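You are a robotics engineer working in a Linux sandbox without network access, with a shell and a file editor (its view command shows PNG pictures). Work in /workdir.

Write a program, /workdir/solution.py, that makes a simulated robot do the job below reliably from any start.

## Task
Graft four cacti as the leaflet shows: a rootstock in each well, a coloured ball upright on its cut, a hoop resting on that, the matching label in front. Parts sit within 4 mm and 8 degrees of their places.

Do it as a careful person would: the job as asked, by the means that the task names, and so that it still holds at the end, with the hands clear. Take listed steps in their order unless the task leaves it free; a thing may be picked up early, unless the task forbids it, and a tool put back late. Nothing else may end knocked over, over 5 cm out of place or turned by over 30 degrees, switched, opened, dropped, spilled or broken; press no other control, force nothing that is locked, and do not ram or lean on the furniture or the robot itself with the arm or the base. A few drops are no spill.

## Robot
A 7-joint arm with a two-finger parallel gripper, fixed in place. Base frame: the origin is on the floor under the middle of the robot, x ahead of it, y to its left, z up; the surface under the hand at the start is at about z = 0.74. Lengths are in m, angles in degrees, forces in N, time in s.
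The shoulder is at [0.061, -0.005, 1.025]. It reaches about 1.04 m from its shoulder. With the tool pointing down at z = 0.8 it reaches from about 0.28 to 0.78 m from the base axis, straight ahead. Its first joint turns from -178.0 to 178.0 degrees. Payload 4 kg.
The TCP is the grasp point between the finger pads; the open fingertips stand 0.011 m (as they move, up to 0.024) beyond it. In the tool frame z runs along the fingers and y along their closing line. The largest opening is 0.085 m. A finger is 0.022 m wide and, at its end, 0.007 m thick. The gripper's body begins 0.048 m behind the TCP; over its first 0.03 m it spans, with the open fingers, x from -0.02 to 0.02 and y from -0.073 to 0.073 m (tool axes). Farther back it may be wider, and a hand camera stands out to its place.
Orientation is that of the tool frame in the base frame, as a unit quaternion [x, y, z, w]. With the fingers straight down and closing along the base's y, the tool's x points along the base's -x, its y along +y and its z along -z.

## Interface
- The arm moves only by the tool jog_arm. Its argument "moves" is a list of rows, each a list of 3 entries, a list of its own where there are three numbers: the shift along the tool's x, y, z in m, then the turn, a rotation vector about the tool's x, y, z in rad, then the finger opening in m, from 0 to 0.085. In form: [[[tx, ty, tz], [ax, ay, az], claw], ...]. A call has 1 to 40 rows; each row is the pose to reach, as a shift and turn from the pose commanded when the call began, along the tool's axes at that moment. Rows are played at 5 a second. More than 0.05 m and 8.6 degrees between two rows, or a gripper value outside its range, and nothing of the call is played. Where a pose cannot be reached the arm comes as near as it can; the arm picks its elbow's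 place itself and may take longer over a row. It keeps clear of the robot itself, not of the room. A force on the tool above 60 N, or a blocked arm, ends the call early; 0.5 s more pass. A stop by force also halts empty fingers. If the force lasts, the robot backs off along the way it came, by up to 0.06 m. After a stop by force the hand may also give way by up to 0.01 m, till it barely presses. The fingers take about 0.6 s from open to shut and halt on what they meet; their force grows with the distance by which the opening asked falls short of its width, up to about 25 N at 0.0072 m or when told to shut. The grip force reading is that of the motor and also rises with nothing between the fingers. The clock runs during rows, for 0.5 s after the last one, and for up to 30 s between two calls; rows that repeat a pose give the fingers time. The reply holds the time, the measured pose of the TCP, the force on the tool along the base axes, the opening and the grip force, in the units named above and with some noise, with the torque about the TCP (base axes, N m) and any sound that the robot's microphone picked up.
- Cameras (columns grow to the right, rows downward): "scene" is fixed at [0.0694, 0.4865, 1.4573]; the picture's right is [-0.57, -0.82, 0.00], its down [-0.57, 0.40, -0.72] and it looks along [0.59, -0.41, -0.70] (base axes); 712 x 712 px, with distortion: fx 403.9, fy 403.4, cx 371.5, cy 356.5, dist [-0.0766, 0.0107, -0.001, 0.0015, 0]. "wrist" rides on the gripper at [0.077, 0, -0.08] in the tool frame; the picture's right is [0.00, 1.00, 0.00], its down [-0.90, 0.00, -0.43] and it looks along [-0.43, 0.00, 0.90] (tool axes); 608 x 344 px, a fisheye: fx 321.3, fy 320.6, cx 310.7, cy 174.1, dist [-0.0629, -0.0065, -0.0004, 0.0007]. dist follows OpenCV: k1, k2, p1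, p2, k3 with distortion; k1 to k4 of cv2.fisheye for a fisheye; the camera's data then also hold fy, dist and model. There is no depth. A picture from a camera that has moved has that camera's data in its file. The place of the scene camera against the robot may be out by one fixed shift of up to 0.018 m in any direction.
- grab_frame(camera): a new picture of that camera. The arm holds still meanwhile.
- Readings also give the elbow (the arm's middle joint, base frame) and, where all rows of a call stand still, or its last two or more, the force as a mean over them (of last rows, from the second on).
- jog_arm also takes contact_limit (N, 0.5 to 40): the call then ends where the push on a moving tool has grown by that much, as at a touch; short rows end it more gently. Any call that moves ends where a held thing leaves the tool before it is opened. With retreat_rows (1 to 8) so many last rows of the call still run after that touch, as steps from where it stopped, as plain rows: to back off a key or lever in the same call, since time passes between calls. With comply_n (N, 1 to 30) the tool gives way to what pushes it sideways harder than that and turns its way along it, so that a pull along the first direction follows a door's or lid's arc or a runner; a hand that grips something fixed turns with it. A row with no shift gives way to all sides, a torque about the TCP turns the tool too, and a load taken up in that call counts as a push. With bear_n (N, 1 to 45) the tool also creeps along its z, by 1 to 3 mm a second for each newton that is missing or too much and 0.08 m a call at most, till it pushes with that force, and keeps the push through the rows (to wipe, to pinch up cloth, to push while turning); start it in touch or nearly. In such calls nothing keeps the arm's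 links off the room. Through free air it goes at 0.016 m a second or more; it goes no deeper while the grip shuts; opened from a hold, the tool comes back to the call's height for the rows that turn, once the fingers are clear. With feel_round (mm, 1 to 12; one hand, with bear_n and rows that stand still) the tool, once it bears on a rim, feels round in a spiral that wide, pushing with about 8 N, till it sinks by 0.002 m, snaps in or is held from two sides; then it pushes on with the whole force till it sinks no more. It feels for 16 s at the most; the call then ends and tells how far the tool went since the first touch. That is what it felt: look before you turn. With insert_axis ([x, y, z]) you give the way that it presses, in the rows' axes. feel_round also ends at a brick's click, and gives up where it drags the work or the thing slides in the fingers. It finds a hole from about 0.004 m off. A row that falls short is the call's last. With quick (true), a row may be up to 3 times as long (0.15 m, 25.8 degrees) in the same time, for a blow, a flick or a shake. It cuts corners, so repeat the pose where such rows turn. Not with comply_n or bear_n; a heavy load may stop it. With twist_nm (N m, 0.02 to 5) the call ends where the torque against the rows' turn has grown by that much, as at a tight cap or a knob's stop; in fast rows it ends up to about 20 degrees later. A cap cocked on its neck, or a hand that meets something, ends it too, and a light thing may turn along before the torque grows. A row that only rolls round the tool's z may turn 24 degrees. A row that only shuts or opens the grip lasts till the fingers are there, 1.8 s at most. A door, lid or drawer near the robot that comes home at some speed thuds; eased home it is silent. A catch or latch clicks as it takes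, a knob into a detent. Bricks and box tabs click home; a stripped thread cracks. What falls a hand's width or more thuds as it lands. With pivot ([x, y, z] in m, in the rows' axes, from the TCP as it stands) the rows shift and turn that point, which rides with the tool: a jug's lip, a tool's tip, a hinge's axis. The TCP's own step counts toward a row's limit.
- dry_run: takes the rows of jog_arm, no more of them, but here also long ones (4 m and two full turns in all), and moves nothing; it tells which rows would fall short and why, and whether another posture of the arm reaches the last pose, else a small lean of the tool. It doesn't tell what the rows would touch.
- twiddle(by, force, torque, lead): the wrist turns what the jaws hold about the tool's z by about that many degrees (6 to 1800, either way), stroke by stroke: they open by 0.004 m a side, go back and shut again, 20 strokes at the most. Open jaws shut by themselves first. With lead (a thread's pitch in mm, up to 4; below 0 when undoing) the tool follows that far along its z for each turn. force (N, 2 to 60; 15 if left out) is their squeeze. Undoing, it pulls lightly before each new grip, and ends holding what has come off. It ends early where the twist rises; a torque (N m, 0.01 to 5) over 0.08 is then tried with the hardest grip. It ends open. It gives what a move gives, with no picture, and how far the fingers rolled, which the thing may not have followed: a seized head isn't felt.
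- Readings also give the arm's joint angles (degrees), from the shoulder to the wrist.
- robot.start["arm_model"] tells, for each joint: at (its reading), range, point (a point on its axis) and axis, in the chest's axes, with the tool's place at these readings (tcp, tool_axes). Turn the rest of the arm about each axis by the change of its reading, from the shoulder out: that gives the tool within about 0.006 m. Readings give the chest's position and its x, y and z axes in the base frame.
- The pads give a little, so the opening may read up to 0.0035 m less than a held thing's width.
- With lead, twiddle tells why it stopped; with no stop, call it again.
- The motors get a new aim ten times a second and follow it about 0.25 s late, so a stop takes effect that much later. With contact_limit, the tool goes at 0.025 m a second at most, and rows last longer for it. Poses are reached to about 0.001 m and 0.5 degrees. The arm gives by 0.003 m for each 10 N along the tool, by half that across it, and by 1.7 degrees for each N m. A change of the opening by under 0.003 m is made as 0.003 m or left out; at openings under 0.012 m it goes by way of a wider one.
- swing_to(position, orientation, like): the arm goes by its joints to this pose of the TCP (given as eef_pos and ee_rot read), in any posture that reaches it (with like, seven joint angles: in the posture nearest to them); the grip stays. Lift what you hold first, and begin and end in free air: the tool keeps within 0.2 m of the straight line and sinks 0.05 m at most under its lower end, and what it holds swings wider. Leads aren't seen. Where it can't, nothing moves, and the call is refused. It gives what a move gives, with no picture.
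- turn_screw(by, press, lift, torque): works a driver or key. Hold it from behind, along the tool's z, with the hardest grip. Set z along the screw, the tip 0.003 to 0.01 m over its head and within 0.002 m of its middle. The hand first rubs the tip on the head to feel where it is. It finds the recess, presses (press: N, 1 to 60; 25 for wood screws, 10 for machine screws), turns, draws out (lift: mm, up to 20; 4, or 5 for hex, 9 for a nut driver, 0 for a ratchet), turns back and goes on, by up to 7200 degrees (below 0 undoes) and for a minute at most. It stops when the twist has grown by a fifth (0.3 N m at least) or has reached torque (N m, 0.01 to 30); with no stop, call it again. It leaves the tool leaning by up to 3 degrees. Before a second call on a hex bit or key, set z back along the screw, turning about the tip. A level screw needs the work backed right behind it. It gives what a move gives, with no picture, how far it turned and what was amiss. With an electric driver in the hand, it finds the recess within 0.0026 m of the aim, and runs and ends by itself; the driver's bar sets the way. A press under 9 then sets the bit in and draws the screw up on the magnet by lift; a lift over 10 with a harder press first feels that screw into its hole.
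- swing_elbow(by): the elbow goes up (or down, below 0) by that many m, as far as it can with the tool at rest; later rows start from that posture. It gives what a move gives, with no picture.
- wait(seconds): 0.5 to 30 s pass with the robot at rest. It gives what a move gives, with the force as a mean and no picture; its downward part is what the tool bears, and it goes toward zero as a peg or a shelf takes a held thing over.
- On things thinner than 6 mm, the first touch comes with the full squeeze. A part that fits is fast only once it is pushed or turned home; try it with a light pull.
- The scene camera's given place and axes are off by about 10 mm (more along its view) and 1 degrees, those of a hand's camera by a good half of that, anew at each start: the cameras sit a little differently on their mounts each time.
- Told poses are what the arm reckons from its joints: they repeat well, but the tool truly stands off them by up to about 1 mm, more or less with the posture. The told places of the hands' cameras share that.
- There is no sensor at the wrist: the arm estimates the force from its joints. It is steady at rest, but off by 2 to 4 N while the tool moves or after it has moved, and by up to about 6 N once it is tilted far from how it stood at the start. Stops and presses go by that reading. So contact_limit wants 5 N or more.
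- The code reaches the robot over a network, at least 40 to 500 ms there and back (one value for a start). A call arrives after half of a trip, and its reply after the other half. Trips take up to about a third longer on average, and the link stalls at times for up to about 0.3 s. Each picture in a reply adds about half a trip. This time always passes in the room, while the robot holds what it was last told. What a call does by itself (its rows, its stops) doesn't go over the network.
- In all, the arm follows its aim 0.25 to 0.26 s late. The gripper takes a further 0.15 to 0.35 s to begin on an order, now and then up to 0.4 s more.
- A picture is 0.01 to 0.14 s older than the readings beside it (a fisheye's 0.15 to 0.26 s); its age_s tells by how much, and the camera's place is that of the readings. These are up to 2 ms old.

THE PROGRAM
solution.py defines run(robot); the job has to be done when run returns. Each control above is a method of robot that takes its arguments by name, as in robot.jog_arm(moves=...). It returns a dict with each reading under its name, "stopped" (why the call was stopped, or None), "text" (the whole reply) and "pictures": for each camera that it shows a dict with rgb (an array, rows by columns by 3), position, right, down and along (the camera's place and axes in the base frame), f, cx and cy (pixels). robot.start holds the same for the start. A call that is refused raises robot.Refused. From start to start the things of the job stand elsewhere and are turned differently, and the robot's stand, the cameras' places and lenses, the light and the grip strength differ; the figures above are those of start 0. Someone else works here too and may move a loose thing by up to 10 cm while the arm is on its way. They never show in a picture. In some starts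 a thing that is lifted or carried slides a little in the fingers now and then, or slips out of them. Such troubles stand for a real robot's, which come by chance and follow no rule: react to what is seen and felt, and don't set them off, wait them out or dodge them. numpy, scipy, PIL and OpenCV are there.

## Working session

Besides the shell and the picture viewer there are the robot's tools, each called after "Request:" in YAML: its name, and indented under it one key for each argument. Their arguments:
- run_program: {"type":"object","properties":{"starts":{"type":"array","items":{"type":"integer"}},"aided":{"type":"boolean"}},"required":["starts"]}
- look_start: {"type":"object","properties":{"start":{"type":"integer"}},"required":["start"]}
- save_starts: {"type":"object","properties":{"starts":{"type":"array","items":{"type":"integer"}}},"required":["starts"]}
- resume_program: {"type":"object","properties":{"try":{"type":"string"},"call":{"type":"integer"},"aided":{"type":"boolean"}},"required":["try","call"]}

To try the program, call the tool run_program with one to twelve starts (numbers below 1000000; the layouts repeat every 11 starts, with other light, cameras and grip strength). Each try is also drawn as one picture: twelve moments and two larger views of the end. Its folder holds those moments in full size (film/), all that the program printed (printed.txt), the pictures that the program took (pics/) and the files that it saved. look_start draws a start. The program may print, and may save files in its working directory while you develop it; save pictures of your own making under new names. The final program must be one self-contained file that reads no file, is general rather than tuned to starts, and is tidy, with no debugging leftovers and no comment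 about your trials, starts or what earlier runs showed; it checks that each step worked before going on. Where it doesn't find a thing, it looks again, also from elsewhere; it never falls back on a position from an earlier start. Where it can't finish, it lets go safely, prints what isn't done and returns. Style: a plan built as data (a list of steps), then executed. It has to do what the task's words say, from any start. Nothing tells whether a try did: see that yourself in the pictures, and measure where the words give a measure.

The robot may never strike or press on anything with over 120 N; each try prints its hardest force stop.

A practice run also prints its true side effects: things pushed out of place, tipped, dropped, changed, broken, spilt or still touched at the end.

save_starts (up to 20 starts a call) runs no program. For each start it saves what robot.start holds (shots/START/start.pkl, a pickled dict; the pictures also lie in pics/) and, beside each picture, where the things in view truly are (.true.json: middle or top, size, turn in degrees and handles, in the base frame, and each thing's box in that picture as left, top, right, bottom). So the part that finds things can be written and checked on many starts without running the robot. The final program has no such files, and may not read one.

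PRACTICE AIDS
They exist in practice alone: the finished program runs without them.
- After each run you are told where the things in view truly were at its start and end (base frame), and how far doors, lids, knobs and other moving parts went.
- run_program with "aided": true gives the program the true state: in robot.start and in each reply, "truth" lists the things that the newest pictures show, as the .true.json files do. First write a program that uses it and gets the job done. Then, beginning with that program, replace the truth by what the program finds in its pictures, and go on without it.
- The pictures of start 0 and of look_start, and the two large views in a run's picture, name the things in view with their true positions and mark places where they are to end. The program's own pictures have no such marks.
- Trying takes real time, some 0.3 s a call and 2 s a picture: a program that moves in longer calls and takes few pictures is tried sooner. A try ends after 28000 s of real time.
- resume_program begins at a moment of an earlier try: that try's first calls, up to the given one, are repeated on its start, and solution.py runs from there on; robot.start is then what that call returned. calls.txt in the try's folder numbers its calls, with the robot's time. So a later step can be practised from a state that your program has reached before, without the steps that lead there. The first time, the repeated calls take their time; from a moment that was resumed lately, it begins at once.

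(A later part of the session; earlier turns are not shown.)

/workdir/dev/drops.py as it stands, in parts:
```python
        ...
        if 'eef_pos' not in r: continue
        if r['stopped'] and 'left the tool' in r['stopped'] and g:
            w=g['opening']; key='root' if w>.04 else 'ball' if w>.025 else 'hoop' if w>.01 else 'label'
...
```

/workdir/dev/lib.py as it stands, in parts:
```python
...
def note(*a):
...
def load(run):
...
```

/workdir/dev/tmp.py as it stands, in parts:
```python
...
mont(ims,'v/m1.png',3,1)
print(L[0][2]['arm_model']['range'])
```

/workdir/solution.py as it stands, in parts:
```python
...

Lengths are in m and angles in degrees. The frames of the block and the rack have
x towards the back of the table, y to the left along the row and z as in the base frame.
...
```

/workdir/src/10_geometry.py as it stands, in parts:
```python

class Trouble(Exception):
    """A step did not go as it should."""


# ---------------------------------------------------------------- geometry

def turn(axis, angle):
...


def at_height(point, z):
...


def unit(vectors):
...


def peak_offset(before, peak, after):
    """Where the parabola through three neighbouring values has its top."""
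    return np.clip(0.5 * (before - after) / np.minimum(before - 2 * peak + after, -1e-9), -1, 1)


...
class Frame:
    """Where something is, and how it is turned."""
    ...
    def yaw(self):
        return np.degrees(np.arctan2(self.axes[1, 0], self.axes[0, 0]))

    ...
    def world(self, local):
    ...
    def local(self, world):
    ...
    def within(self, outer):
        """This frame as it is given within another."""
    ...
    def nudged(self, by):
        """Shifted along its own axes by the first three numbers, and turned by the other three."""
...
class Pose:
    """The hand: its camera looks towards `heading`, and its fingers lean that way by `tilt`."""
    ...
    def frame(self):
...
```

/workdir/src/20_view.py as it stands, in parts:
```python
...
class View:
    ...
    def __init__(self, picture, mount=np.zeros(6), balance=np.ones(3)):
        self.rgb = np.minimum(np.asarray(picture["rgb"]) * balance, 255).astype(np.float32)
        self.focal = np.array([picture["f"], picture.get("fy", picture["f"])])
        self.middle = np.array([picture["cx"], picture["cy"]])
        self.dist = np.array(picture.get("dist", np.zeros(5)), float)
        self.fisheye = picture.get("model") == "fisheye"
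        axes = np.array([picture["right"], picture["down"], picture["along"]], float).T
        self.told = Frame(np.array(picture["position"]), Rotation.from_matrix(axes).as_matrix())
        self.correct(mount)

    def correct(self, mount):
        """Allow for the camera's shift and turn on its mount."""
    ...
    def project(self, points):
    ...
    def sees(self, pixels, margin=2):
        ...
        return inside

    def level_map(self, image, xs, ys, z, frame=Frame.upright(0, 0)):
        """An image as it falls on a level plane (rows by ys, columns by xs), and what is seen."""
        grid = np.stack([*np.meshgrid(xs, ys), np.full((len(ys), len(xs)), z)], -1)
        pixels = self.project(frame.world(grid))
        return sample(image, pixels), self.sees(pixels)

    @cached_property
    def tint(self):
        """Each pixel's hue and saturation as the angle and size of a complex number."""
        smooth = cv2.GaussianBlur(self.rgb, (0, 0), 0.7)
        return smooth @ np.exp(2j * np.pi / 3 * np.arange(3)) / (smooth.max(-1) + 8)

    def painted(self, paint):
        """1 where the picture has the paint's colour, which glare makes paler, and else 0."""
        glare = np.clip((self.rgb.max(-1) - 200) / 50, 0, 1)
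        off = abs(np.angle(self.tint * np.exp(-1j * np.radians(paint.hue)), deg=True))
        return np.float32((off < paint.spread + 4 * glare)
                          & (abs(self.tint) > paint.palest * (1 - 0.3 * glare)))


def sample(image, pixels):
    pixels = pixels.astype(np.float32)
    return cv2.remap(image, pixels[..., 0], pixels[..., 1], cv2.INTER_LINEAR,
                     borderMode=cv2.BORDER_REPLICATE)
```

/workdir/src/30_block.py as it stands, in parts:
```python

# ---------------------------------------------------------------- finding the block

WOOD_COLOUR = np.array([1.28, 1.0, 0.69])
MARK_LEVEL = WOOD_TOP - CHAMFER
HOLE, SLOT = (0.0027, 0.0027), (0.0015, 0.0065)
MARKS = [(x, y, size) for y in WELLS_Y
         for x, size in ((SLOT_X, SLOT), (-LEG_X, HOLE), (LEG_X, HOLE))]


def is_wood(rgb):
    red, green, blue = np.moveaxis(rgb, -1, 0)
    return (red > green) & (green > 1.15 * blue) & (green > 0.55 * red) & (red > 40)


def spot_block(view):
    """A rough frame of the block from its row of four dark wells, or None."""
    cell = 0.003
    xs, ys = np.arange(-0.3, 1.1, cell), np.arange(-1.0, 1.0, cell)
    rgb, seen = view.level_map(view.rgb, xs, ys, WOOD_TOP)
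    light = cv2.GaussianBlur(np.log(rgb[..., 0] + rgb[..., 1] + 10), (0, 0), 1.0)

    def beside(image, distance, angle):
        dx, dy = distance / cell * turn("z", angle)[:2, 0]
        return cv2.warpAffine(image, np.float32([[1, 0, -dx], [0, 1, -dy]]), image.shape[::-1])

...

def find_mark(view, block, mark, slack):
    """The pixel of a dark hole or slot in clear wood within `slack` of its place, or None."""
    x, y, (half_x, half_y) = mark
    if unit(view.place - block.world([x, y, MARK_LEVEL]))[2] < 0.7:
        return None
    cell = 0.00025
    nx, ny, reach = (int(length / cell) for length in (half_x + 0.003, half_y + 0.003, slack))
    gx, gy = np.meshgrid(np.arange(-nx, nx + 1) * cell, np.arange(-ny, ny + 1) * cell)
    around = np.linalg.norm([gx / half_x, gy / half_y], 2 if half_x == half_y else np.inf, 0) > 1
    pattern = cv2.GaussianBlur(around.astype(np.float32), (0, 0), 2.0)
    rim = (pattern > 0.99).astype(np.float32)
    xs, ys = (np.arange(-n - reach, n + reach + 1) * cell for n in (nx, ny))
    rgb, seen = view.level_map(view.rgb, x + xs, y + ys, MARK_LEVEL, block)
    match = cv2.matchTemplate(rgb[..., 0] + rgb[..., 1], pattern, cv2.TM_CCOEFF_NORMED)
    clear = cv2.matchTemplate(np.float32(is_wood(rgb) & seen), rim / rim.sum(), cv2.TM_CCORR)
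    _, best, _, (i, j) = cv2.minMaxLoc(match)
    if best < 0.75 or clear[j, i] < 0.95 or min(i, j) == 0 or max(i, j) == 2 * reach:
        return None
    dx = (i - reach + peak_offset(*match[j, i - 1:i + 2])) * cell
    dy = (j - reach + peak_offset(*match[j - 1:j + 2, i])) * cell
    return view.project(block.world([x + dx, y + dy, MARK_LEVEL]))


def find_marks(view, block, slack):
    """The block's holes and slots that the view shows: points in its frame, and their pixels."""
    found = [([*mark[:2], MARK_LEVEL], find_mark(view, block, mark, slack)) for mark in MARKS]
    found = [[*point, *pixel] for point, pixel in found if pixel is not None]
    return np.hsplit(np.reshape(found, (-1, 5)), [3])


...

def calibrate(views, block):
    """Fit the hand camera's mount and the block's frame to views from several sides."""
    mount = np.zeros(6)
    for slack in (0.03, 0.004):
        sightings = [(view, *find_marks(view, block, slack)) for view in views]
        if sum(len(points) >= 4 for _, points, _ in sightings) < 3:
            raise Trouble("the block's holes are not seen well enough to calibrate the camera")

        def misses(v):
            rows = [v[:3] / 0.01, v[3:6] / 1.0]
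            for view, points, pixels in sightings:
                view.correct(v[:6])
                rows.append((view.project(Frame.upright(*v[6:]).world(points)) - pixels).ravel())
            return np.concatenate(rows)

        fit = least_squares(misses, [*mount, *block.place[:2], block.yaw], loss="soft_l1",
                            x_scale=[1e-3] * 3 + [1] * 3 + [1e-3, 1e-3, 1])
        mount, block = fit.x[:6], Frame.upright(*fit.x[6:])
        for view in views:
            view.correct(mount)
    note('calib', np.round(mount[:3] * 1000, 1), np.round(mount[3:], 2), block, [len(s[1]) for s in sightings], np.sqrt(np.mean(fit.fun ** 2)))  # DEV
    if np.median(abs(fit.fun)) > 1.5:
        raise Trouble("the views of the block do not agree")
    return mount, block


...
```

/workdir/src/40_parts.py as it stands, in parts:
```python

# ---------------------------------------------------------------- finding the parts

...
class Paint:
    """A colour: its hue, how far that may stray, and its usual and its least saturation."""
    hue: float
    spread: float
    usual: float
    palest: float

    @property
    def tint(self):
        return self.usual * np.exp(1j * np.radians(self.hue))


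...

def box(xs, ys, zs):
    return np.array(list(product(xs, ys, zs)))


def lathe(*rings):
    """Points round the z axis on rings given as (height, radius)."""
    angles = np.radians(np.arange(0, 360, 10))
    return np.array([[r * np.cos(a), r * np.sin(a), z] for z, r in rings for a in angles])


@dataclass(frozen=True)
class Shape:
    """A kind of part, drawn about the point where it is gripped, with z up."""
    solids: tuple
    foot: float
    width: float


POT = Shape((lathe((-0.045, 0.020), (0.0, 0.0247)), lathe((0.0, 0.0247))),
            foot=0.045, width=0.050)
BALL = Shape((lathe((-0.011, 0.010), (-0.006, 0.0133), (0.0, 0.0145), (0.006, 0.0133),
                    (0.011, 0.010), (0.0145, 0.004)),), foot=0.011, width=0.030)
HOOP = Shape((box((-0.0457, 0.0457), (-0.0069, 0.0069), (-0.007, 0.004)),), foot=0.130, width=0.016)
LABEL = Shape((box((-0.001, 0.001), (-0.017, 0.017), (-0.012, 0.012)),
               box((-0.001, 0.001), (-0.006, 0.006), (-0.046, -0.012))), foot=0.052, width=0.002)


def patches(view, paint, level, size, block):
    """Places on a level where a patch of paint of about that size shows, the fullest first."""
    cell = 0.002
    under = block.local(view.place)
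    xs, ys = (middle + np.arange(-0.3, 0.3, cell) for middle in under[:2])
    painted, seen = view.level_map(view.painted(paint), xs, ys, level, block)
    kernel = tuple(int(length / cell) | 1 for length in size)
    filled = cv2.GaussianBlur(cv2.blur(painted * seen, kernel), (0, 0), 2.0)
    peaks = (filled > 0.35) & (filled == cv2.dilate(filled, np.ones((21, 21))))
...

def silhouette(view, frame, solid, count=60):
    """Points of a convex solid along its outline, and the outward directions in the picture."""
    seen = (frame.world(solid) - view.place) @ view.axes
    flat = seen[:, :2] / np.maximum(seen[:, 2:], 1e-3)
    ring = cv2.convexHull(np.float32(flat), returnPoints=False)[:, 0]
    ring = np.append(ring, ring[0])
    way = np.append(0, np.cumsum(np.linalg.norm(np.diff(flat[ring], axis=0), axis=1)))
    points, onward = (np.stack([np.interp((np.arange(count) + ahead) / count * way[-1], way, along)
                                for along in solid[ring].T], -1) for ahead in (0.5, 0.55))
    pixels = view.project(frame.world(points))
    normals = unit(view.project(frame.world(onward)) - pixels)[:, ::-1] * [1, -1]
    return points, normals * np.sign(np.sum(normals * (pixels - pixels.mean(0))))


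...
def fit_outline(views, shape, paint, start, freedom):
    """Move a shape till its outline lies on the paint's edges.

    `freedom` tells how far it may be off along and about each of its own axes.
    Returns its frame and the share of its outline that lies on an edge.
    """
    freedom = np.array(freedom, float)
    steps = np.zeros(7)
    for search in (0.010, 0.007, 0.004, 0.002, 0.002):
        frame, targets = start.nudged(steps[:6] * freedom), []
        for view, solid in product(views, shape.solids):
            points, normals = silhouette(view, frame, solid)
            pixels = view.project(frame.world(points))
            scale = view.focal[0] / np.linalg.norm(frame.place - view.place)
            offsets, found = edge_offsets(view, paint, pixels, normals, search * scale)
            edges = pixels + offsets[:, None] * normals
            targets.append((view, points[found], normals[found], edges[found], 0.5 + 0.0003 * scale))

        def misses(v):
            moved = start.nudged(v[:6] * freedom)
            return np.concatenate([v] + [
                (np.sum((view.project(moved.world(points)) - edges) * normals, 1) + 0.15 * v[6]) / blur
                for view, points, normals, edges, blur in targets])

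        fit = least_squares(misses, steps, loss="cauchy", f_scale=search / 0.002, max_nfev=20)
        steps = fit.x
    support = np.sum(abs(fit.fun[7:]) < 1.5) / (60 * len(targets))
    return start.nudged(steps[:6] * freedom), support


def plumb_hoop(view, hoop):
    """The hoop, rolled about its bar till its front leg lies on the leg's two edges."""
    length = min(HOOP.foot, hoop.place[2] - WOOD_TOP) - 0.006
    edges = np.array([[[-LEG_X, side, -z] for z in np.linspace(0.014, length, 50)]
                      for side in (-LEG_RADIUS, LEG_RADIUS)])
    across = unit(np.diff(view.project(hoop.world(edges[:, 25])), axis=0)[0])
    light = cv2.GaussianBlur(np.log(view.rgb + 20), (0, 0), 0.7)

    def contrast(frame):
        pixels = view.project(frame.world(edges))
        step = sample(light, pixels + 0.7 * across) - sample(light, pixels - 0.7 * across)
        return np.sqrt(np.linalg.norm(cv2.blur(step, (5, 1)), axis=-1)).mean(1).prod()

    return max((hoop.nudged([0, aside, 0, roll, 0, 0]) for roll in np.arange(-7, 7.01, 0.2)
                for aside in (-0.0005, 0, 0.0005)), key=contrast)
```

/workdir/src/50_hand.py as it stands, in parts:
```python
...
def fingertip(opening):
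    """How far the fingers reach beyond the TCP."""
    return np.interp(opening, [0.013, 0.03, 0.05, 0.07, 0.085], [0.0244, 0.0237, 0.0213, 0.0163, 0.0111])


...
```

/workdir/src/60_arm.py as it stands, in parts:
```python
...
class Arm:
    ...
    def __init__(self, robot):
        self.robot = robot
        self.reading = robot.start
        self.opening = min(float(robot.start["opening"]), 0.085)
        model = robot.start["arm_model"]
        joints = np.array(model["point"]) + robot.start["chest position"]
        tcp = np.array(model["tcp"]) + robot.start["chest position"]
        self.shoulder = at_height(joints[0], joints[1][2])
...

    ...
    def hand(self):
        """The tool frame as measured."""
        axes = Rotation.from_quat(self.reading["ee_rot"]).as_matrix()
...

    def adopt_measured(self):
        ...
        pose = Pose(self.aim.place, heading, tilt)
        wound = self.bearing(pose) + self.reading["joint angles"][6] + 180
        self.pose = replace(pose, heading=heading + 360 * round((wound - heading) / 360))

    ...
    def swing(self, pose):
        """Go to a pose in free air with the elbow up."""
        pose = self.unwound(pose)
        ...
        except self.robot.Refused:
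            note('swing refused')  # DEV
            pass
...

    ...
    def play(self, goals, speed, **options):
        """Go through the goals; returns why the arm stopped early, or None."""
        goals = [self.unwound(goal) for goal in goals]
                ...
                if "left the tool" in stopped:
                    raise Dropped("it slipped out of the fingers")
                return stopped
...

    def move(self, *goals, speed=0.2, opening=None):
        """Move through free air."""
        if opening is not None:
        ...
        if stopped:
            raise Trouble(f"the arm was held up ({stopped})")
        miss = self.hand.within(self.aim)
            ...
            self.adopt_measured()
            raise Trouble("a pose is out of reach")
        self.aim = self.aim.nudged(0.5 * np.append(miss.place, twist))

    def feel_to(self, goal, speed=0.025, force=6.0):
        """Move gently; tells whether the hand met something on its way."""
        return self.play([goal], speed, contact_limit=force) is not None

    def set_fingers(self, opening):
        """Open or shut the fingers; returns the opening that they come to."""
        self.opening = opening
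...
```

View /workdir/v/m1.png

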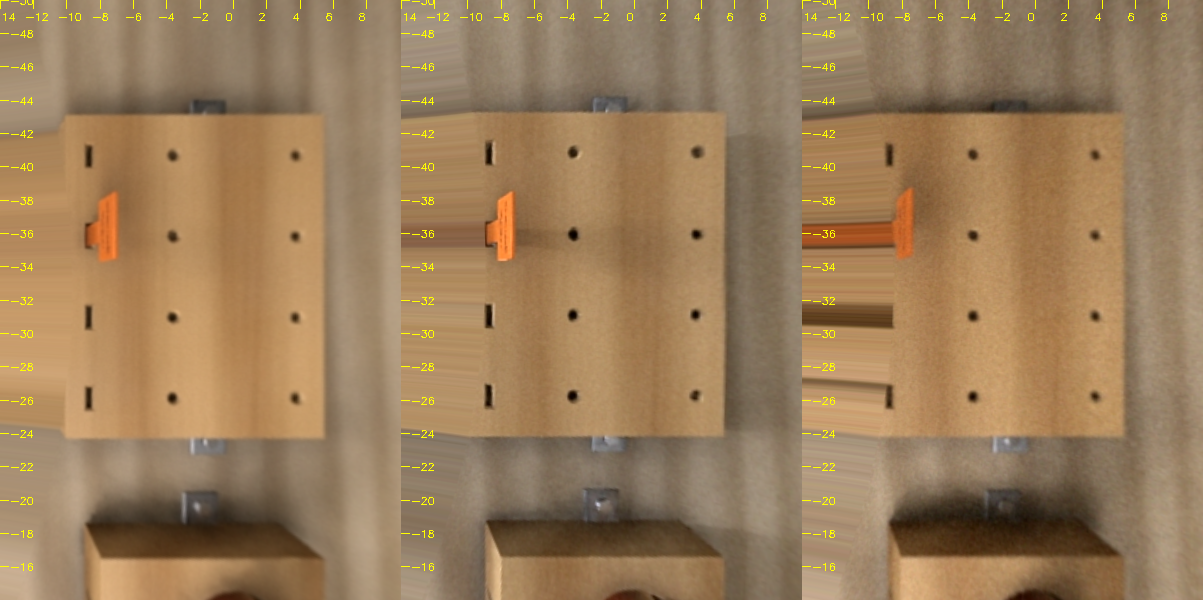

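```bash
cd /workdir && cp -r src bak/src2 && rm src/50_hand.py src/70_bench.py src/80_steps.py src/90_run.py && mv src/40_parts.py /tmp/40_old.py &&
cat > src/00_head.py <<'E'
"""Graft a row of four cacti: rootstocks, balls, hoops and labels, in the leaflet's order.

Lengths are in m and angles in degrees. The frames of the block and the rack have
x towards the back of the table, y to the left along the row and z as in the base frame.
"""
from collections import Counter
from dataclasses import dataclass, replace
from functools import cached_property, lru_cache
from itertools import product

import cv2
import numpy as np
from scipy import ndimage
from scipy.optimize import least_squares
from scipy.spatial import ConvexHull
from scipy.spatial.transform import Rotation

ORDER = ("red", "yellow", "pink", "orange")  # the leaflet's row, from left to right
UP = np.array([0.0, 0.0, 1.0])
TABLE = 0.74
LEG_X = 0.038
LEG_RADIUS = 0.002


class Trouble(Exception):
    """Something did not go as it should."""
E
python3 - <<'E'
import re
s=open('/workdir/src/10_geometry.py').read()
s=s.replace('''

class Trouble(Exception):
    """A step did not go as it should."""
''','',1)
s=s.replace('''def peak_offset(''','''def azimuth(vector):
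    return np.degrees(np.arctan2(vector[1], vector[0]))


def wrapped(angle):
    return (angle + 180) % 360 - 180


def apart(a, b):
    """The level distance between two places."""
    return np.linalg.norm((a - b)[:2])


def peak_offset(''')
s=s.replace("return np.degrees(np.arctan2(self.axes[1, 0], self.axes[0, 0]))","return azimuth(self.axes[:, 0])")
s=s.replace('''    @property
    def axes(self):
        return turn("z", self.heading)''','''    @cached_property
    def axes(self):
        return turn("z", self.heading)''')
s+='''

def box(xs, ys, zs):
    return np.array(list(product(xs, ys, zs)))


def lathe(*rings, sides=36):
    """Points round the z axis on rings given as (height, radius)."""
    angles = np.linspace(0, 2 * np.pi, sides, endpoint=False)
    return np.array([[r * np.cos(a), r * np.sin(a), z] for z, r in rings for a in angles])


def filling(solid, count=60):
    """Points strewn through a convex solid."""
    dice = np.random.default_rng(0)
    first, second = dice.choice(solid, (2, count))
    return first + dice.uniform(0.02, 0.5, (count, 1)) * (second - first)


class Shape:
    """Convex solids, each given by its corners: those that bear a part's colour, and the rest."""
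    NEAR = 0.015

    def __init__(self, coloured=(), plain=()):
        self.coloured, self.solids = coloured, (*coloured, *plain)
        self.faces = [np.unique(ConvexHull(s).equations.round(6), axis=0) for s in self.solids]
        self.points = np.concatenate([*self.solids, *map(filling, self.solids)])
        self.low, self.high = self.points.min(0), self.points.max(0)

    def distance(self, points):
        """How near the nearest of the points is, up to NEAR; below 0 inside."""
        near = points[((points > self.low - self.NEAR) & (points < self.high + self.NEAR)).all(1)]
        return min((near @ faces[:, :3].T + faces[:, 3]).max(1).min(initial=self.NEAR)
                   for faces in self.faces)
'''
open('/workdir/src/10_geometry.py','w').write(s)

s=open('/workdir/src/30_block.py').read()
a=s.index('WOOD_COLOUR ='); b=s.index('def is_wood')
s=s[:a].replace('finding the block','the block and the rack')+'''WOOD_COLOUR = np.array([1.28, 1.0, 0.69])


class Board:
    """A wooden board with a row of four places, each with a slot and two holes."""
    CHAMFER, HOLE, SLOT = 0.0015, (0.0027, 0.0027), (0.0015, 0.0065)

    def __init__(self, top, pitch, slot_x, half_length):
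        self.top, self.slot_x, self.half_length = top, slot_x, half_length
        self.row = pitch * np.array([1.5, 0.5, -0.5, -1.5])
        self.marks = [(np.array([x, y, top - self.CHAMFER]), size) for y in self.row
                      for x, size in ((slot_x, self.SLOT), (-LEG_X, self.HOLE), (LEG_X, self.HOLE))]
        xs, ends = np.array([slot_x - 0.014, 0.055]), np.array([-1, 1])
        brackets = box(xs.mean() + 0.012 * ends, (half_length + 0.022) * ends, (TABLE, TABLE + 0.004))
        self.shape = Shape(plain=(box(xs, half_length * ends, (TABLE - 0.02, top)), brackets))


BLOCK = Board(top=0.776, pitch=0.08, slot_x=-0.066, half_length=0.165)
RACK = Board(top=0.770, pitch=0.05, slot_x=-0.090, half_length=0.100)


'''+s[b:]
s=s.replace('WOOD_TOP','BLOCK.top').replace('WELLS_Y','BLOCK.row')
a=s.index('def find_mark('); b=s.index('def calibrate')
s=s[:a]+'''def find_mark(view, frame, mark, slack):
    """The pixel of a dark hole or slot in clear wood within `slack` of its place, or None."""
    point, (half_x, half_y) = mark
    if unit(view.place - frame.world(point))[2] < 0.7:
        return None
    cell = 0.00025
    nx, ny, reach = (int(length / cell) for length in (half_x + 0.003, half_y + 0.003, slack))
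    gx, gy = np.meshgrid(np.arange(-nx, nx + 1) * cell, np.arange(-ny, ny + 1) * cell)
    around = np.linalg.norm([gx / half_x, gy / half_y], 2 if half_x == half_y else np.inf, 0) > 1
    pattern = cv2.GaussianBlur(around.astype(np.float32), (0, 0), 2.0)
    rim = (pattern > 0.99).astype(np.float32)
    xs, ys = (at + np.arange(-n - reach, n + reach + 1) * cell for at, n in zip(point, (nx, ny)))
    rgb, seen = view.level_map(view.rgb, xs, ys, point[2], frame)
    match = cv2.matchTemplate(rgb[..., 0] + rgb[..., 1], pattern, cv2.TM_CCOEFF_NORMED)
    clear = cv2.matchTemplate(np.float32(is_wood(rgb) & seen), rim / rim.sum(), cv2.TM_CCORR)
    _, best, _, (i, j) = cv2.minMaxLoc(match)
    if best < 0.75 or clear[j, i] < 0.95 or min(i, j) == 0 or max(i, j) == 2 * reach:
        return None
    dx = (i - reach + peak_offset(*match[j, i - 1:i + 2])) * cell
    dy = (j - reach + peak_offset(*match[j - 1:j + 2, i])) * cell
    return view.project(frame.world(point + [dx, dy, 0]))


def find_marks(view, board, frame, slack):
    """A board's holes and slots that the view shows: points in its frame, and their pixels."""
    found = [(mark[0], find_mark(view, frame, mark, slack)) for mark in board.marks]
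    found = [[*point, *pixel] for point, pixel in found if pixel is not None]
    return np.hsplit(np.reshape(found, (-1, 5)), [3])


def refine_board(view, board, frame, slack=0.005, least=2):
    """A board's frame as this view shows it, or None if it shows too few of its marks."""
    points, pixels = find_marks(view, board, frame, slack)
    if len(points) < least:
        return None

    def misses(v):
        miss = view.project(Frame.upright(*v).world(points)) - pixels
        return np.append(miss, (v[2] - frame.yaw) * 0.01 / slack)

    fit = least_squares(misses, [*frame.place[:2], frame.yaw], x_scale=[1e-3, 1e-3, 1],
                        loss="soft_l1", f_scale=0.7)
    return Frame.upright(*fit.x)


'''+s[b:].replace('find_marks(view, block, slack)','find_marks(view, BLOCK, block, slack)')
open('/workdir/src/30_block.py','w').write('\n'+s)

s=open('/workdir/src/20_view.py').read()
s=s.replace('''        self.correct(mount)

''','''        self.masks = {}
        self.correct(mount)

''',1)
a=s.index('        glare = np.clip'); b=s.index('def sample')
s=s[:a]+'''        if paint not in self.masks:
            glare = np.clip((self.rgb.max(-1) - 200) / 50, 0, 1)
            off = abs(np.angle(self.tint * np.exp(-1j * np.radians(paint.hue)), deg=True))
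            self.masks[paint] = np.float32((off < paint.spread + 4 * glare)
                                           & (abs(self.tint) > paint.palest * (1 - 0.3 * glare)))
        return self.masks[paint]

    def hits(self, mask, points):
        """For each point: does it fall on the mask?"""
        pixels = self.project(points)
        columns, rows = np.moveaxis(np.int32(pixels + 0.5) % mask.shape[::-1], -1, 0)
        return self.sees(pixels) & (mask[rows, columns] > 0)

    def clear_of(self, things):
        """0 where the things and their fringes show, and else 1."""
        mask = np.ones(self.rgb.shape[:2], np.float32)
        for thing in things:
            for solid in thing.kind.shape.solids:
                pixels = np.int32(self.project(thing.frame.world(solid)) + 0.5)
                cv2.fillConvexPoly(mask, cv2.convexHull(pixels), 0)
        return cv2.erode(mask, np.ones((7, 7)))


'''+s[b:]
open('/workdir/src/20_view.py','w').write(s)

s=open('/tmp/40_old.py').read()
a=s.index('def box('); b=s.index('def silhouette')
s=s[:a]+'''def patches(view, mask, level, size, block):
    """Places on a level where the mask has a patch of about that size, the fullest first."""
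    cell = 0.002
    under = block.local(view.place)
    xs, ys = (middle + np.arange(-0.34, 0.34, cell) for middle in under[:2])
    painted, seen = view.level_map(mask, xs, ys, level, block)
    kernel = tuple(int(length / cell) | 1 for length in size)
    filled = cv2.GaussianBlur(cv2.blur(painted * seen, kernel), (0, 0), 3.0)
    peaks = (filled > 0.3) & (filled == cv2.dilate(filled, np.ones((21, 21))))
    rows, columns = np.nonzero(peaks)
    places = []
    for best in np.argsort(-filled[peaks]):
        place = block.world([xs[columns[best]], ys[rows[best]], level])
        if all(apart(place, other) > 0.02 for other in places):
            places.append(place)
    return places[:12]


'''+s[b:]
s=s.replace('shape.solids','shape.coloured')
s=s[:s.index('def plumb_hoop')]+'''def rough_frame(views, probes, around, others):
    """The frame near `around` that puts most of the probes, (paint, points) each, on their paint."""
    cell, sides = 0.003, np.array([60, 60, 54])
    corner = at_height(around - cell * sides / 2, TABLE + 0.001)
    grid = corner + cell * np.moveaxis(np.indices(sides), 0, -1)
    volumes = [np.zeros(sides) for _ in probes]
    for view in views:
        trust = 0.25 + 0.75 * view.hits(view.clear_of(others), grid)
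        for volume, (paint, _) in zip(volumes, probes):
            volume += trust * view.hits(view.painted(paint), grid) / len(views)
    volumes = [volume ** 3 for volume in volumes]

    def scores(places, turns):
        return sum(ndimage.map_coordinates(
            volume, ((places - corner)[..., None] + turns.as_matrix() @ points.T).swapaxes(0, 1) / cell,
            order=1, mode="grid-constant").mean(1) for volume, (_, points) in zip(volumes, probes))

    dice, count = np.random.default_rng(0), 6000
    thickest = np.argsort(ndimage.gaussian_filter(volumes[0], 1.5), axis=None)[-200:]
    turns = Rotation.from_quat(dice.normal(size=(count, 4)))
    places = grid.reshape(-1, 3)[dice.choice(thickest, count)] - turns.apply(probes[0][1].mean(0))
    for kept, spread in ((200, 1.0), (100, 0.7), (50, 0.5), (20, 0.3), (10, 0.2)):
        best = np.argsort(scores(places, turns))[-kept:].repeat(count // kept)
        places = places[best] + dice.normal(0, 0.005 * spread, (count, 3))
        turns = turns[best] * Rotation.from_rotvec(dice.normal(0, 0.2 * spread, (count, 3)))
    best = scores(places, turns).argmax()
    return Frame(places[best], turns[best].as_matrix())


def align_legs(views, hoop, legs, length, rolls):
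    """The hoop, rolled about its bar till the given legs lie on two edges each."""
    edges = np.array([[[x, 0, -z] for z in np.linspace(0.014, length, 50)] for x in legs])
    lights = [cv2.GaussianBlur(np.log(view.rgb + 20), (0, 0), 0.7) for view in views]

    def contrast(frame):
        total, middles = 0.0, frame.world(edges)
        for view, light in zip(views, lights):
            aside = LEG_RADIUS * unit(np.cross(middles - view.place, frame.axes[:, 2]))
            left, right = view.project(middles - aside), view.project(middles + aside)
            across = 0.7 * unit(right - left)
            steps = [cv2.blur(sample(light, p + across) - sample(light, p - across), (5, 1))
                     for p in (left, right)]
            strength = np.sqrt(np.linalg.norm(steps, axis=-1)) * view.sees(left)
            total += np.log(strength.mean(-1) + 0.01).sum()
        return total

    return max((hoop.nudged([0, aside, 0, roll, 0, 0]) for roll in rolls
                for aside in (-0.0005, 0, 0.0005)), key=contrast)


def rib_axis(views, paint, middle, radius):
    """The line about which a ball's ribs run: its shading changes across them, never along it."""
    normals = unit(np.random.default_rng(0).normal(size=(1, 3000, 3)))
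    tangents = np.eye(3)[:, None, None] - normals * np.moveaxis(normals, -1, 0)[..., None]
    slopes = []
    for view in views:
        light, mask = np.log(view.rgb.sum(-1) + 30), cv2.erode(view.painted(paint), np.ones((3, 3)))
        rib = 0.15 * radius * view.focal[0] / np.linalg.norm(view.place - middle)
        fine, coarse = (cv2.GaussianBlur(light * mask, (0, 0), blur)
                        / (cv2.GaussianBlur(mask, (0, 0), blur) + 1e-6) for blur in (0.3 * rib, 0.7 * rib))
        ahead, behind = (np.stack([sample(fine - coarse, view.project(points))[0] for points in
                                   middle + radius * (normals + step * tangents)], -1)
                         for step in (0.04, -0.04))
        facing = normals[0] @ unit(view.place - middle) > 0.55
        slopes.extend((ahead - behind)[facing & view.hits(mask, middle + radius * normals[0])])
    slopes = np.reshape(slopes, (-1, 3))
    return np.linalg.eigh(slopes.T @ unit(slopes))[1][:, 0]
'''
open('/workdir/src/40_sight.py','w').write('\n'+s.replace('finding the parts','seeing the parts'))
E
cat > src/50_arm.py <<'E'


# ---------------------------------------------------------------- the arm

FINGER_HALF = 0.011
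WIDE_OPEN = 0.085
CAMERA = np.array([0.077, 0.0, -0.08])


def fingertip(opening):
    """How far the fingers reach beyond the TCP."""
    return np.interp(opening, [0.013, 0.03, 0.05, 0.07, 0.085],
                     [0.0244, 0.0237, 0.0213, 0.0163, 0.0111])


def pad_point(width, tilt, depth):
    """The tool point amid the pads that lies `depth` above their lowest corner."""
    sin, cos = abs(np.sin(np.radians(tilt))) + 1e-9, np.cos(np.radians(tilt))
    inward = min(depth / sin / 2, FINGER_HALF)
    return np.array([np.sign(tilt) * (FINGER_HALF - inward), 0,
                     fingertip(width) - (depth - inward * sin) / cos])


@lru_cache(maxsize=None)
def hand_points(width, gap):
    """Tool points that fill the hand, and the room that its fingers need to open by `gap`."""
    inner, outer, tip = width / 2 + 0.002, width / 2 + gap, fingertip(width)
    boxes = [(0.004, (-FINGER_HALF, FINGER_HALF), (inner, outer + 0.012), (tip - 0.036, tip)),
             (0.006, (-0.014, 0.014), (inner, outer + 0.030), (tip - 0.060, tip - 0.036)),
             (0.008, (-0.022, 0.022), (0.0, 0.075), (-0.080, -0.046)),
             (0.010, (-0.043, 0.043), (0.0, 0.047), (-0.150, -0.080)),
             (0.010, (-0.073, -0.043), (0.0, 0.030), (-0.133, -0.097)),
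             (0.010, (0.050, 0.104), (0.0, 0.025), (-0.124, -0.066)),
             (0.020, (-0.080, 0.080), (0.0, 0.055), (-0.210, -0.160))]
    points = np.concatenate([box(*(np.linspace(low, high, 2 + int((high - low) / spacing))
                                   for low, high in sides)) for spacing, *sides in boxes])
    return np.concatenate([points, points * [1, -1, 1]])


class Arm:
    """Moves the hand through poses, and keeps track of its pose and of what it holds."""

    def __init__(self, robot):
        self.robot = robot
        self.reading = robot.start
        self.opening = min(float(robot.start["opening"]), WIDE_OPEN)
        self.load = None
        model = robot.start["arm_model"]
        joints = np.array([*model["point"], model["tcp"]]) + robot.start["chest position"]
        self.shoulder = at_height(joints[0], joints[1][2])
        self.upper_arm, self.forearm, self.hand_length = np.linalg.norm(
            np.diff(joints[1::2], axis=0), axis=1)
        self.adopt_measured()

    @property
    def hand(self):
        """The tool frame as measured."""
        axes = Rotation.from_quat(self.reading["ee_rot"]).as_matrix()
        return Frame(np.array(self.reading["eef_pos"], float), axes)

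    def adopt_measured(self):
        self.aim = self.hand
        _, closing, along = self.aim.axes.T
        heading = azimuth(closing) - 90
        tilt = np.degrees(np.arctan2(along @ turn("z", heading)[:, 0], -along[2]))
        pose = Pose(self.aim.place, heading, tilt)
        turns = round((self.reading["joint angles"][6] + 180 - self.posture(pose)[2]) / 360)
        self.pose = replace(pose, heading=heading + 360 * turns)

    def posture(self, pose):
        """With the elbow up: the wrist's distance from the shoulder, its bend and its twist."""
        _, closing, along = pose.axes.T
        wrist = pose.place - self.hand_length * along - self.shoulder
        stretch, bearing = np.linalg.norm(wrist), azimuth(wrist)
        cosine = (stretch ** 2 + self.forearm ** 2 - self.upper_arm ** 2) / (2 * stretch * self.forearm)
        dip = np.arccos(np.clip(cosine, -1, 1)) - np.arcsin(wrist[2] / stretch)
        forearm = np.cos(dip) * unit(at_height(wrist, 0)) - np.sin(dip) * UP
        twist = azimuth([np.cross(forearm, along) @ closing, -forearm @ closing])
        plain = pose.heading - bearing
        return stretch, np.degrees(np.arccos(forearm @ along)), plain + wrapped(twist - plain)

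    def reaches(self, pose):
        stretch, bend, _ = self.posture(pose)
        return 0.28 < stretch < self.upper_arm + self.forearm - 0.014 and 15 < bend < 108

    def wound(self, pose, near, beyond=0):
        """The same pose with the heading nearest `near` that the last joint can turn to.

        By swinging out its elbow the arm gets a little `beyond` that joint's stops.
        """
        twist = self.posture(pose)[2]
        twists = [t for t in (twist + 5) % 360 + np.array([-365, -5, 355])
                  if -5 - beyond <= t <= 355 + beyond]
        return replace(pose, heading=min((pose.heading + t - twist for t in twists),
                                         key=lambda heading: abs(heading - near)))

    def swing(self, pose):
        """Go to a pose in free air with the elbow up."""
        twist = self.posture(self.wound(pose, 0))[2]
        like = [azimuth(pose.place - self.shoulder), 30, 0, 80, 0, 70, np.clip(twist, 10, 350) - 180]
        try:
            self.reading = self.robot.swing_to(
                position=pose.place.tolist(), like=[float(angle) for angle in like],
                orientation=Rotation.from_matrix(pose.axes).as_quat().tolist())
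            self.adopt_measured()
        except self.robot.Refused:
            note('swing refused')  # DEV
            pass
        self.move(pose, beyond=0)

    def path(self, here, goals, speed, beyond=25):
        """Frames five to the second along straight, eased legs through the goals, and the last pose."""
        frames = []
        for goal in goals:
            goal = self.wound(goal, here.heading, beyond)
            shift, spin = goal.place - here.place, goal.heading - here.heading
            lean = goal.leaning - here.leaning
            steps = max(np.linalg.norm(shift) / (0.2 * speed), np.linalg.norm([*lean, spin]) / 7.5)
            paces = np.ones(int(np.ceil(steps + 1e-9)))
            if speed > 0.05 and len(paces) > 1:
                paces = np.concatenate([[0.35], paces, [0.35]])
            for s in np.cumsum(paces) / paces.sum():
                leaning = Rotation.from_rotvec(here.leaning + s * lean, degrees=True).as_matrix()
                upright = Pose(here.place + s * shift, here.heading + s * spin)
                frames.append(Frame(upright.place, leaning @ upright.axes))
            here = goal
        return frames + frames[-1:], here

    def play(self, goals, speed, beyond=25, **options):
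        """Go through the goals; returns why the arm stopped early, or None."""
        frames, last = self.path(self.pose, goals, speed, beyond)
        for first in range(0, len(frames), 40):
            batch = frames[first:first + 40]
            rows = [[row.place.tolist(), Rotation.from_matrix(row.axes).as_rotvec().tolist(),
                     self.opening] for row in (frame.within(self.aim) for frame in batch)]
            self.reading = self.robot.jog_arm(moves=rows, **options)
            stopped = self.reading["stopped"]
            lost = self.load and ("left the tool" in (stopped or "")
                                  or self.reading["opening"] < 0.4 * self.load.width)
            if stopped or lost:
                self.adopt_measured()
                if lost:
                    self.load = None
                    raise Trouble("it slipped out of the fingers")
                return stopped
            self.aim = batch[-1]
        self.pose = last
        return None

    def move(self, *goals, speed=0.2, beyond=25):
        """Move through free air."""
        stopped = self.play(goals, speed, beyond)
        if stopped:
            raise Trouble(f"the arm was held up ({stopped})")
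        miss = self.hand.within(self.aim)
        twist = Rotation.from_matrix(miss.axes).as_rotvec(degrees=True)
        if np.linalg.norm(miss.place) > 0.008 or np.linalg.norm(twist) > 2.5:
            note('  miss', miss.place, twist, self.pose, self.posture(self.pose), self.reading['joint angles'])  # DEV
            self.adopt_measured()
            raise Trouble("a pose is out of reach")
        self.aim = self.aim.nudged(0.5 * np.append(miss.place, twist))

    def feel_to(self, goal, speed=0.025, force=6.0):
        """Move gently; tells whether the hand met something on its way."""
        return self.play([goal], speed, contact_limit=force) is not None

    def set_fingers(self, opening):
        """Open or shut the fingers; returns the opening that they come to."""
        self.opening = float(np.clip(opening, 0, WIDE_OPEN))
        self.play([self.pose] * 4, 0.05)
        return self.reading["opening"]
E
grep -n "h[1-4]\|label" runs/011_start8/out.txt | head -0; sed -n '/== the hoop at well 1/,/== the hoop at well 2/p;/== the red label/,/== the yellow label/p' runs/011_start8/out.txt | cut -c1-170; awk '$2=="jog_arm"' runs/011_start8/moves.txt | tail -16 | cut -c1-190
```

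```text
== the hoop at well 1
  [pic 184]
  found [F(0.5250 -0.4779 0.8740 y-9.0 l0.0), F(0.5327 -0.4283 0.8740 y-8.9 l0.0), F(0.5096 -0.5768 0.8740 y-9.2 l0.0), F(0.5176 -0.5275 0.8740 y-9.1 l0.0)]
  [pic 186]
   fit F(0.5338 -0.4289 0.8740 y-9.1 l0.0) 0.9333 moved [ 1.1026 -0.6119  0.    ] TRUE-est [-0.8  1.9  0. ] yaw -9.0 tilt 2
  tilt 10 F(0.5338 -0.4289 0.8740 y-9.1 l2.0)
  [pic 188]
   fit F(0.5337 -0.4287 0.8740 y-9.1 l0.0) 0.8167 moved [-0.7441 -3.7276  0.    ] TRUE-est [-0.7  1.7  0. ] yaw -9.0 tilt 2
  width 0.0159 33.9
  [pic 190]
   fit F(0.5343 -0.4245 0.8740 y-8.9 l0.0) 0.7333 moved [0.5907 4.1677 0.    ] TRUE-est [-1.3 -0.5  0. ] yaw -9.0 tilt 0
  held [-24.6145   0.1096  11.5534]
  [pic 192]
   fit F(0.5346 -0.4245 0.9187 y-8.9 l0.1) 0.6833 moved [ 0.171   0.0796 -0.0002] TRUE-est [-0.6 -0.4  0.3] yaw -9.0 tilt 0
  [pic 194]
   fit F(0.5424 -0.3757 0.9188 y-9.3 l0.1) 0.6667 moved [ 0.1047  0.0471 -0.0001] TRUE-est [-1.4 -0.2  0.2] yaw -9.0 tilt 0
  [pic 196]
   fit F(0.5880 -0.0485 0.9196 y-9.1 l0.2) 0.6333 moved [ 0.177  -0.295   0.0002] TRUE-est [-0.9  0.7  0.4] yaw -9.0 tilt 0
  block F(0.5695 -0.1674 0.0000 y-9.0 l0.0) F(0.5880 -0.0485 0.9196 y-9.1 l0.5)
  met True [ 0.454 -0.251 -0.298] [1.7, 1.0, 0.1]
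  [pic 201]
   fit F(0.5882 -0.0498 0.8798 y-9.0 l0.3) 0.6667 moved [-0.1879  0.1759 -0.0001] TRUE-est [-0.4 -0.4  0.2] yaw -9.0 tilt 1
  [pic 204]
   fit F(0.5881 -0.0497 0.8800 y-9.0 l0.0) 0.7833 moved [ 0.0108 -0.9254  0.    ] TRUE-est [-0.1  0.7 -0. ] yaw -9.0 tilt 0
== the hoop at well 2
== the red label at well 1
  [pic 272]
  found [F(0.4364 -0.4602 0.8020 y-8.7 l0.0)]
  [pic 275]
   fit F(0.4363 -0.4601 0.8020 y-9.0 l0.0) 0.65 moved [-0.0999  0.0865  0.    ] TRUE-est [0.7 0.1 0. ] yaw -99.0 tilt 0
  met False
  [pic 278]
   fit F(0.4336 -0.4812 0.8020 y-8.2 l0.0) 0.5167 moved [ -2.7532 -21.1161   0.    ] TRUE-est [ 3.4 21.2  0. ] yaw -99.0 tilt 0
  width 0.0024 28.0
  [pic 280]
   fit F(0.4374 -0.4605 0.8020 y-7.4 l0.0) 0.2667 moved [ 1.0679 -0.3799  0.    ] TRUE-est [-0.4  0.5  0. ] yaw -99.0 tilt 0
  held [-13.0912  -0.4567  21.0645]
  [pic 282]
  [pic 284]
  block None
  met False [ 0.0545 -0.4454  3.2293] [-0.1, 0.8, 1.0]
  [pic 288]
   fit F(0.5219 -0.0484 0.8118 y-8.6 l0.5) 0.3667 moved [-0.6175 -9.2618  0.0546] TRUE-est [1.  9.6 0.2] yaw -99.0 tilt 0
  [pic 291]
   fit F(0.5235 -0.0388 0.8080 y-9.0 l0.0) 0.6667 moved [ 0.587  -0.3481  0.    ] TRUE-est [-0.5 -0.2  0. ] yaw -99.0 tilt 0
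== the yellow label at well 2
336 jog_arm 697.5 [0.4681, -0.4578, 0.9577] [-37.0, 37.5, 30.7, 76.6, -35.7, 61.5, -89.7] [0.4, 0.9, -0.4] 0.0848 0.1  
337 jog_arm 699.3 [0.4691, -0.4857, 0.9594] [-39.5, 41.1, 34.0, 71.4, -41.9, 66.2, -109.4] [1.5, 0.2, -0.5] 0.0848 0.0  
339 jog_arm 708.9 [0.3886, -0.4844, 0.9317] [-56.3, 35.5, -13.1, 82.7, 28.0, 54.0, 112.5] [-0.2, 0.1, 0.0] 0.0127 0.1  
340 jog_arm 710.7 [0.3875, -0.4846, 0.8477] [-54.5, 41.6, -9.8, 88.6, 31.8, 42.6, 106.6] [-1.1, 1.4, 1.5] 0.0127 0.1  
342 jog_arm 714.1 [0.4319, -0.4897, 0.8481] [-50.5, 45.1, -9.6, 81.2, 31.5, 46.9, 105.0] [-2.1, 0.6, -0.2] 0.0127 0.0  
343 jog_arm 716.6 [0.4316, -0.49, 0.8187] [-49.9, 47.5, -8.4, 82.6, 32.7, 43.3, 103.1] [1.0, -0.6, 1.1] 0.0127 0.1  
345 jog_arm 719.6 [0.4316, -0.49, 0.8187] [-49.9, 47.5, -8.4, 82.6, 32.7, 43.3, 103.1] [1.0, -0.4, 1.2] 0.0024 27.7  
347 jog_arm 722.2 [0.4325, -0.4901, 0.8546] [-50.7, 44.7, -9.8, 80.8, 31.3, 47.8, 105.4] [-0.9, -1.2, 0.3] 0.0024 28.5  
349 jog_arm 728.8 [0.4876, -0.2572, 0.864] [-26.4, 35.4, -10.0, 97.7, 33.1, 49.0, 77.0] [0.9, -0.1, 0.2] 0.0024 27.9  
351 jog_arm 731.1 [0.4883, -0.2568, 0.849] [-26.7, 36.9, -10.6, 98.5, 34.9, 47.4, 74.9] [-0.4, 0.9, -0.2] 0.0024 28.3  
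352 jog_arm 734.7 [0.4884, -0.2566, 0.8365] [-25.9, 38.3, -9.8, 98.8, 35.8, 46.2, 73.5] [-1.1, -0.3, 0.2] 0.0024 28.1  
353 jog_arm 736.8 [0.4882, -0.2563, 0.8278] [-25.6, 39.1, -9.4, 99.3, 36.4, 45.1, 72.8] [-1.3, -0.9, 0.2] 0.0024 27.9  
355 jog_arm 739.5 [0.4883, -0.2563, 0.8282] [-25.6, 39.0, -9.4, 99.3, 36.4, 45.1, 72.8] [-1.3, -1.1, 0.3] 0.0127 0.1  
356 jog_arm 742.3 [0.4439, -0.2498, 0.8586] [-27.7, 31.8, -10.1, 106.6, 35.8, 44.5, 73.8] [-0.2, -1.5, -0.2] 0.0127 0.0  
358 jog_arm 751.7 [0.47, -0.155, 1.0168] [-2.0, 10.8, 27.1, 102.9, -13.3, 55.2, -134.5] [0.8, 0.3, -1.7] 0.0853 0.1  
359 jog_arm 753.2 [0.4703, -0.1517, 1.0193] [-1.3, 10.3, 28.4, 103.4, -15.0, 55.2, -143.0] [0.9, 0.2, -2.0] 0.0853 0.0  
```

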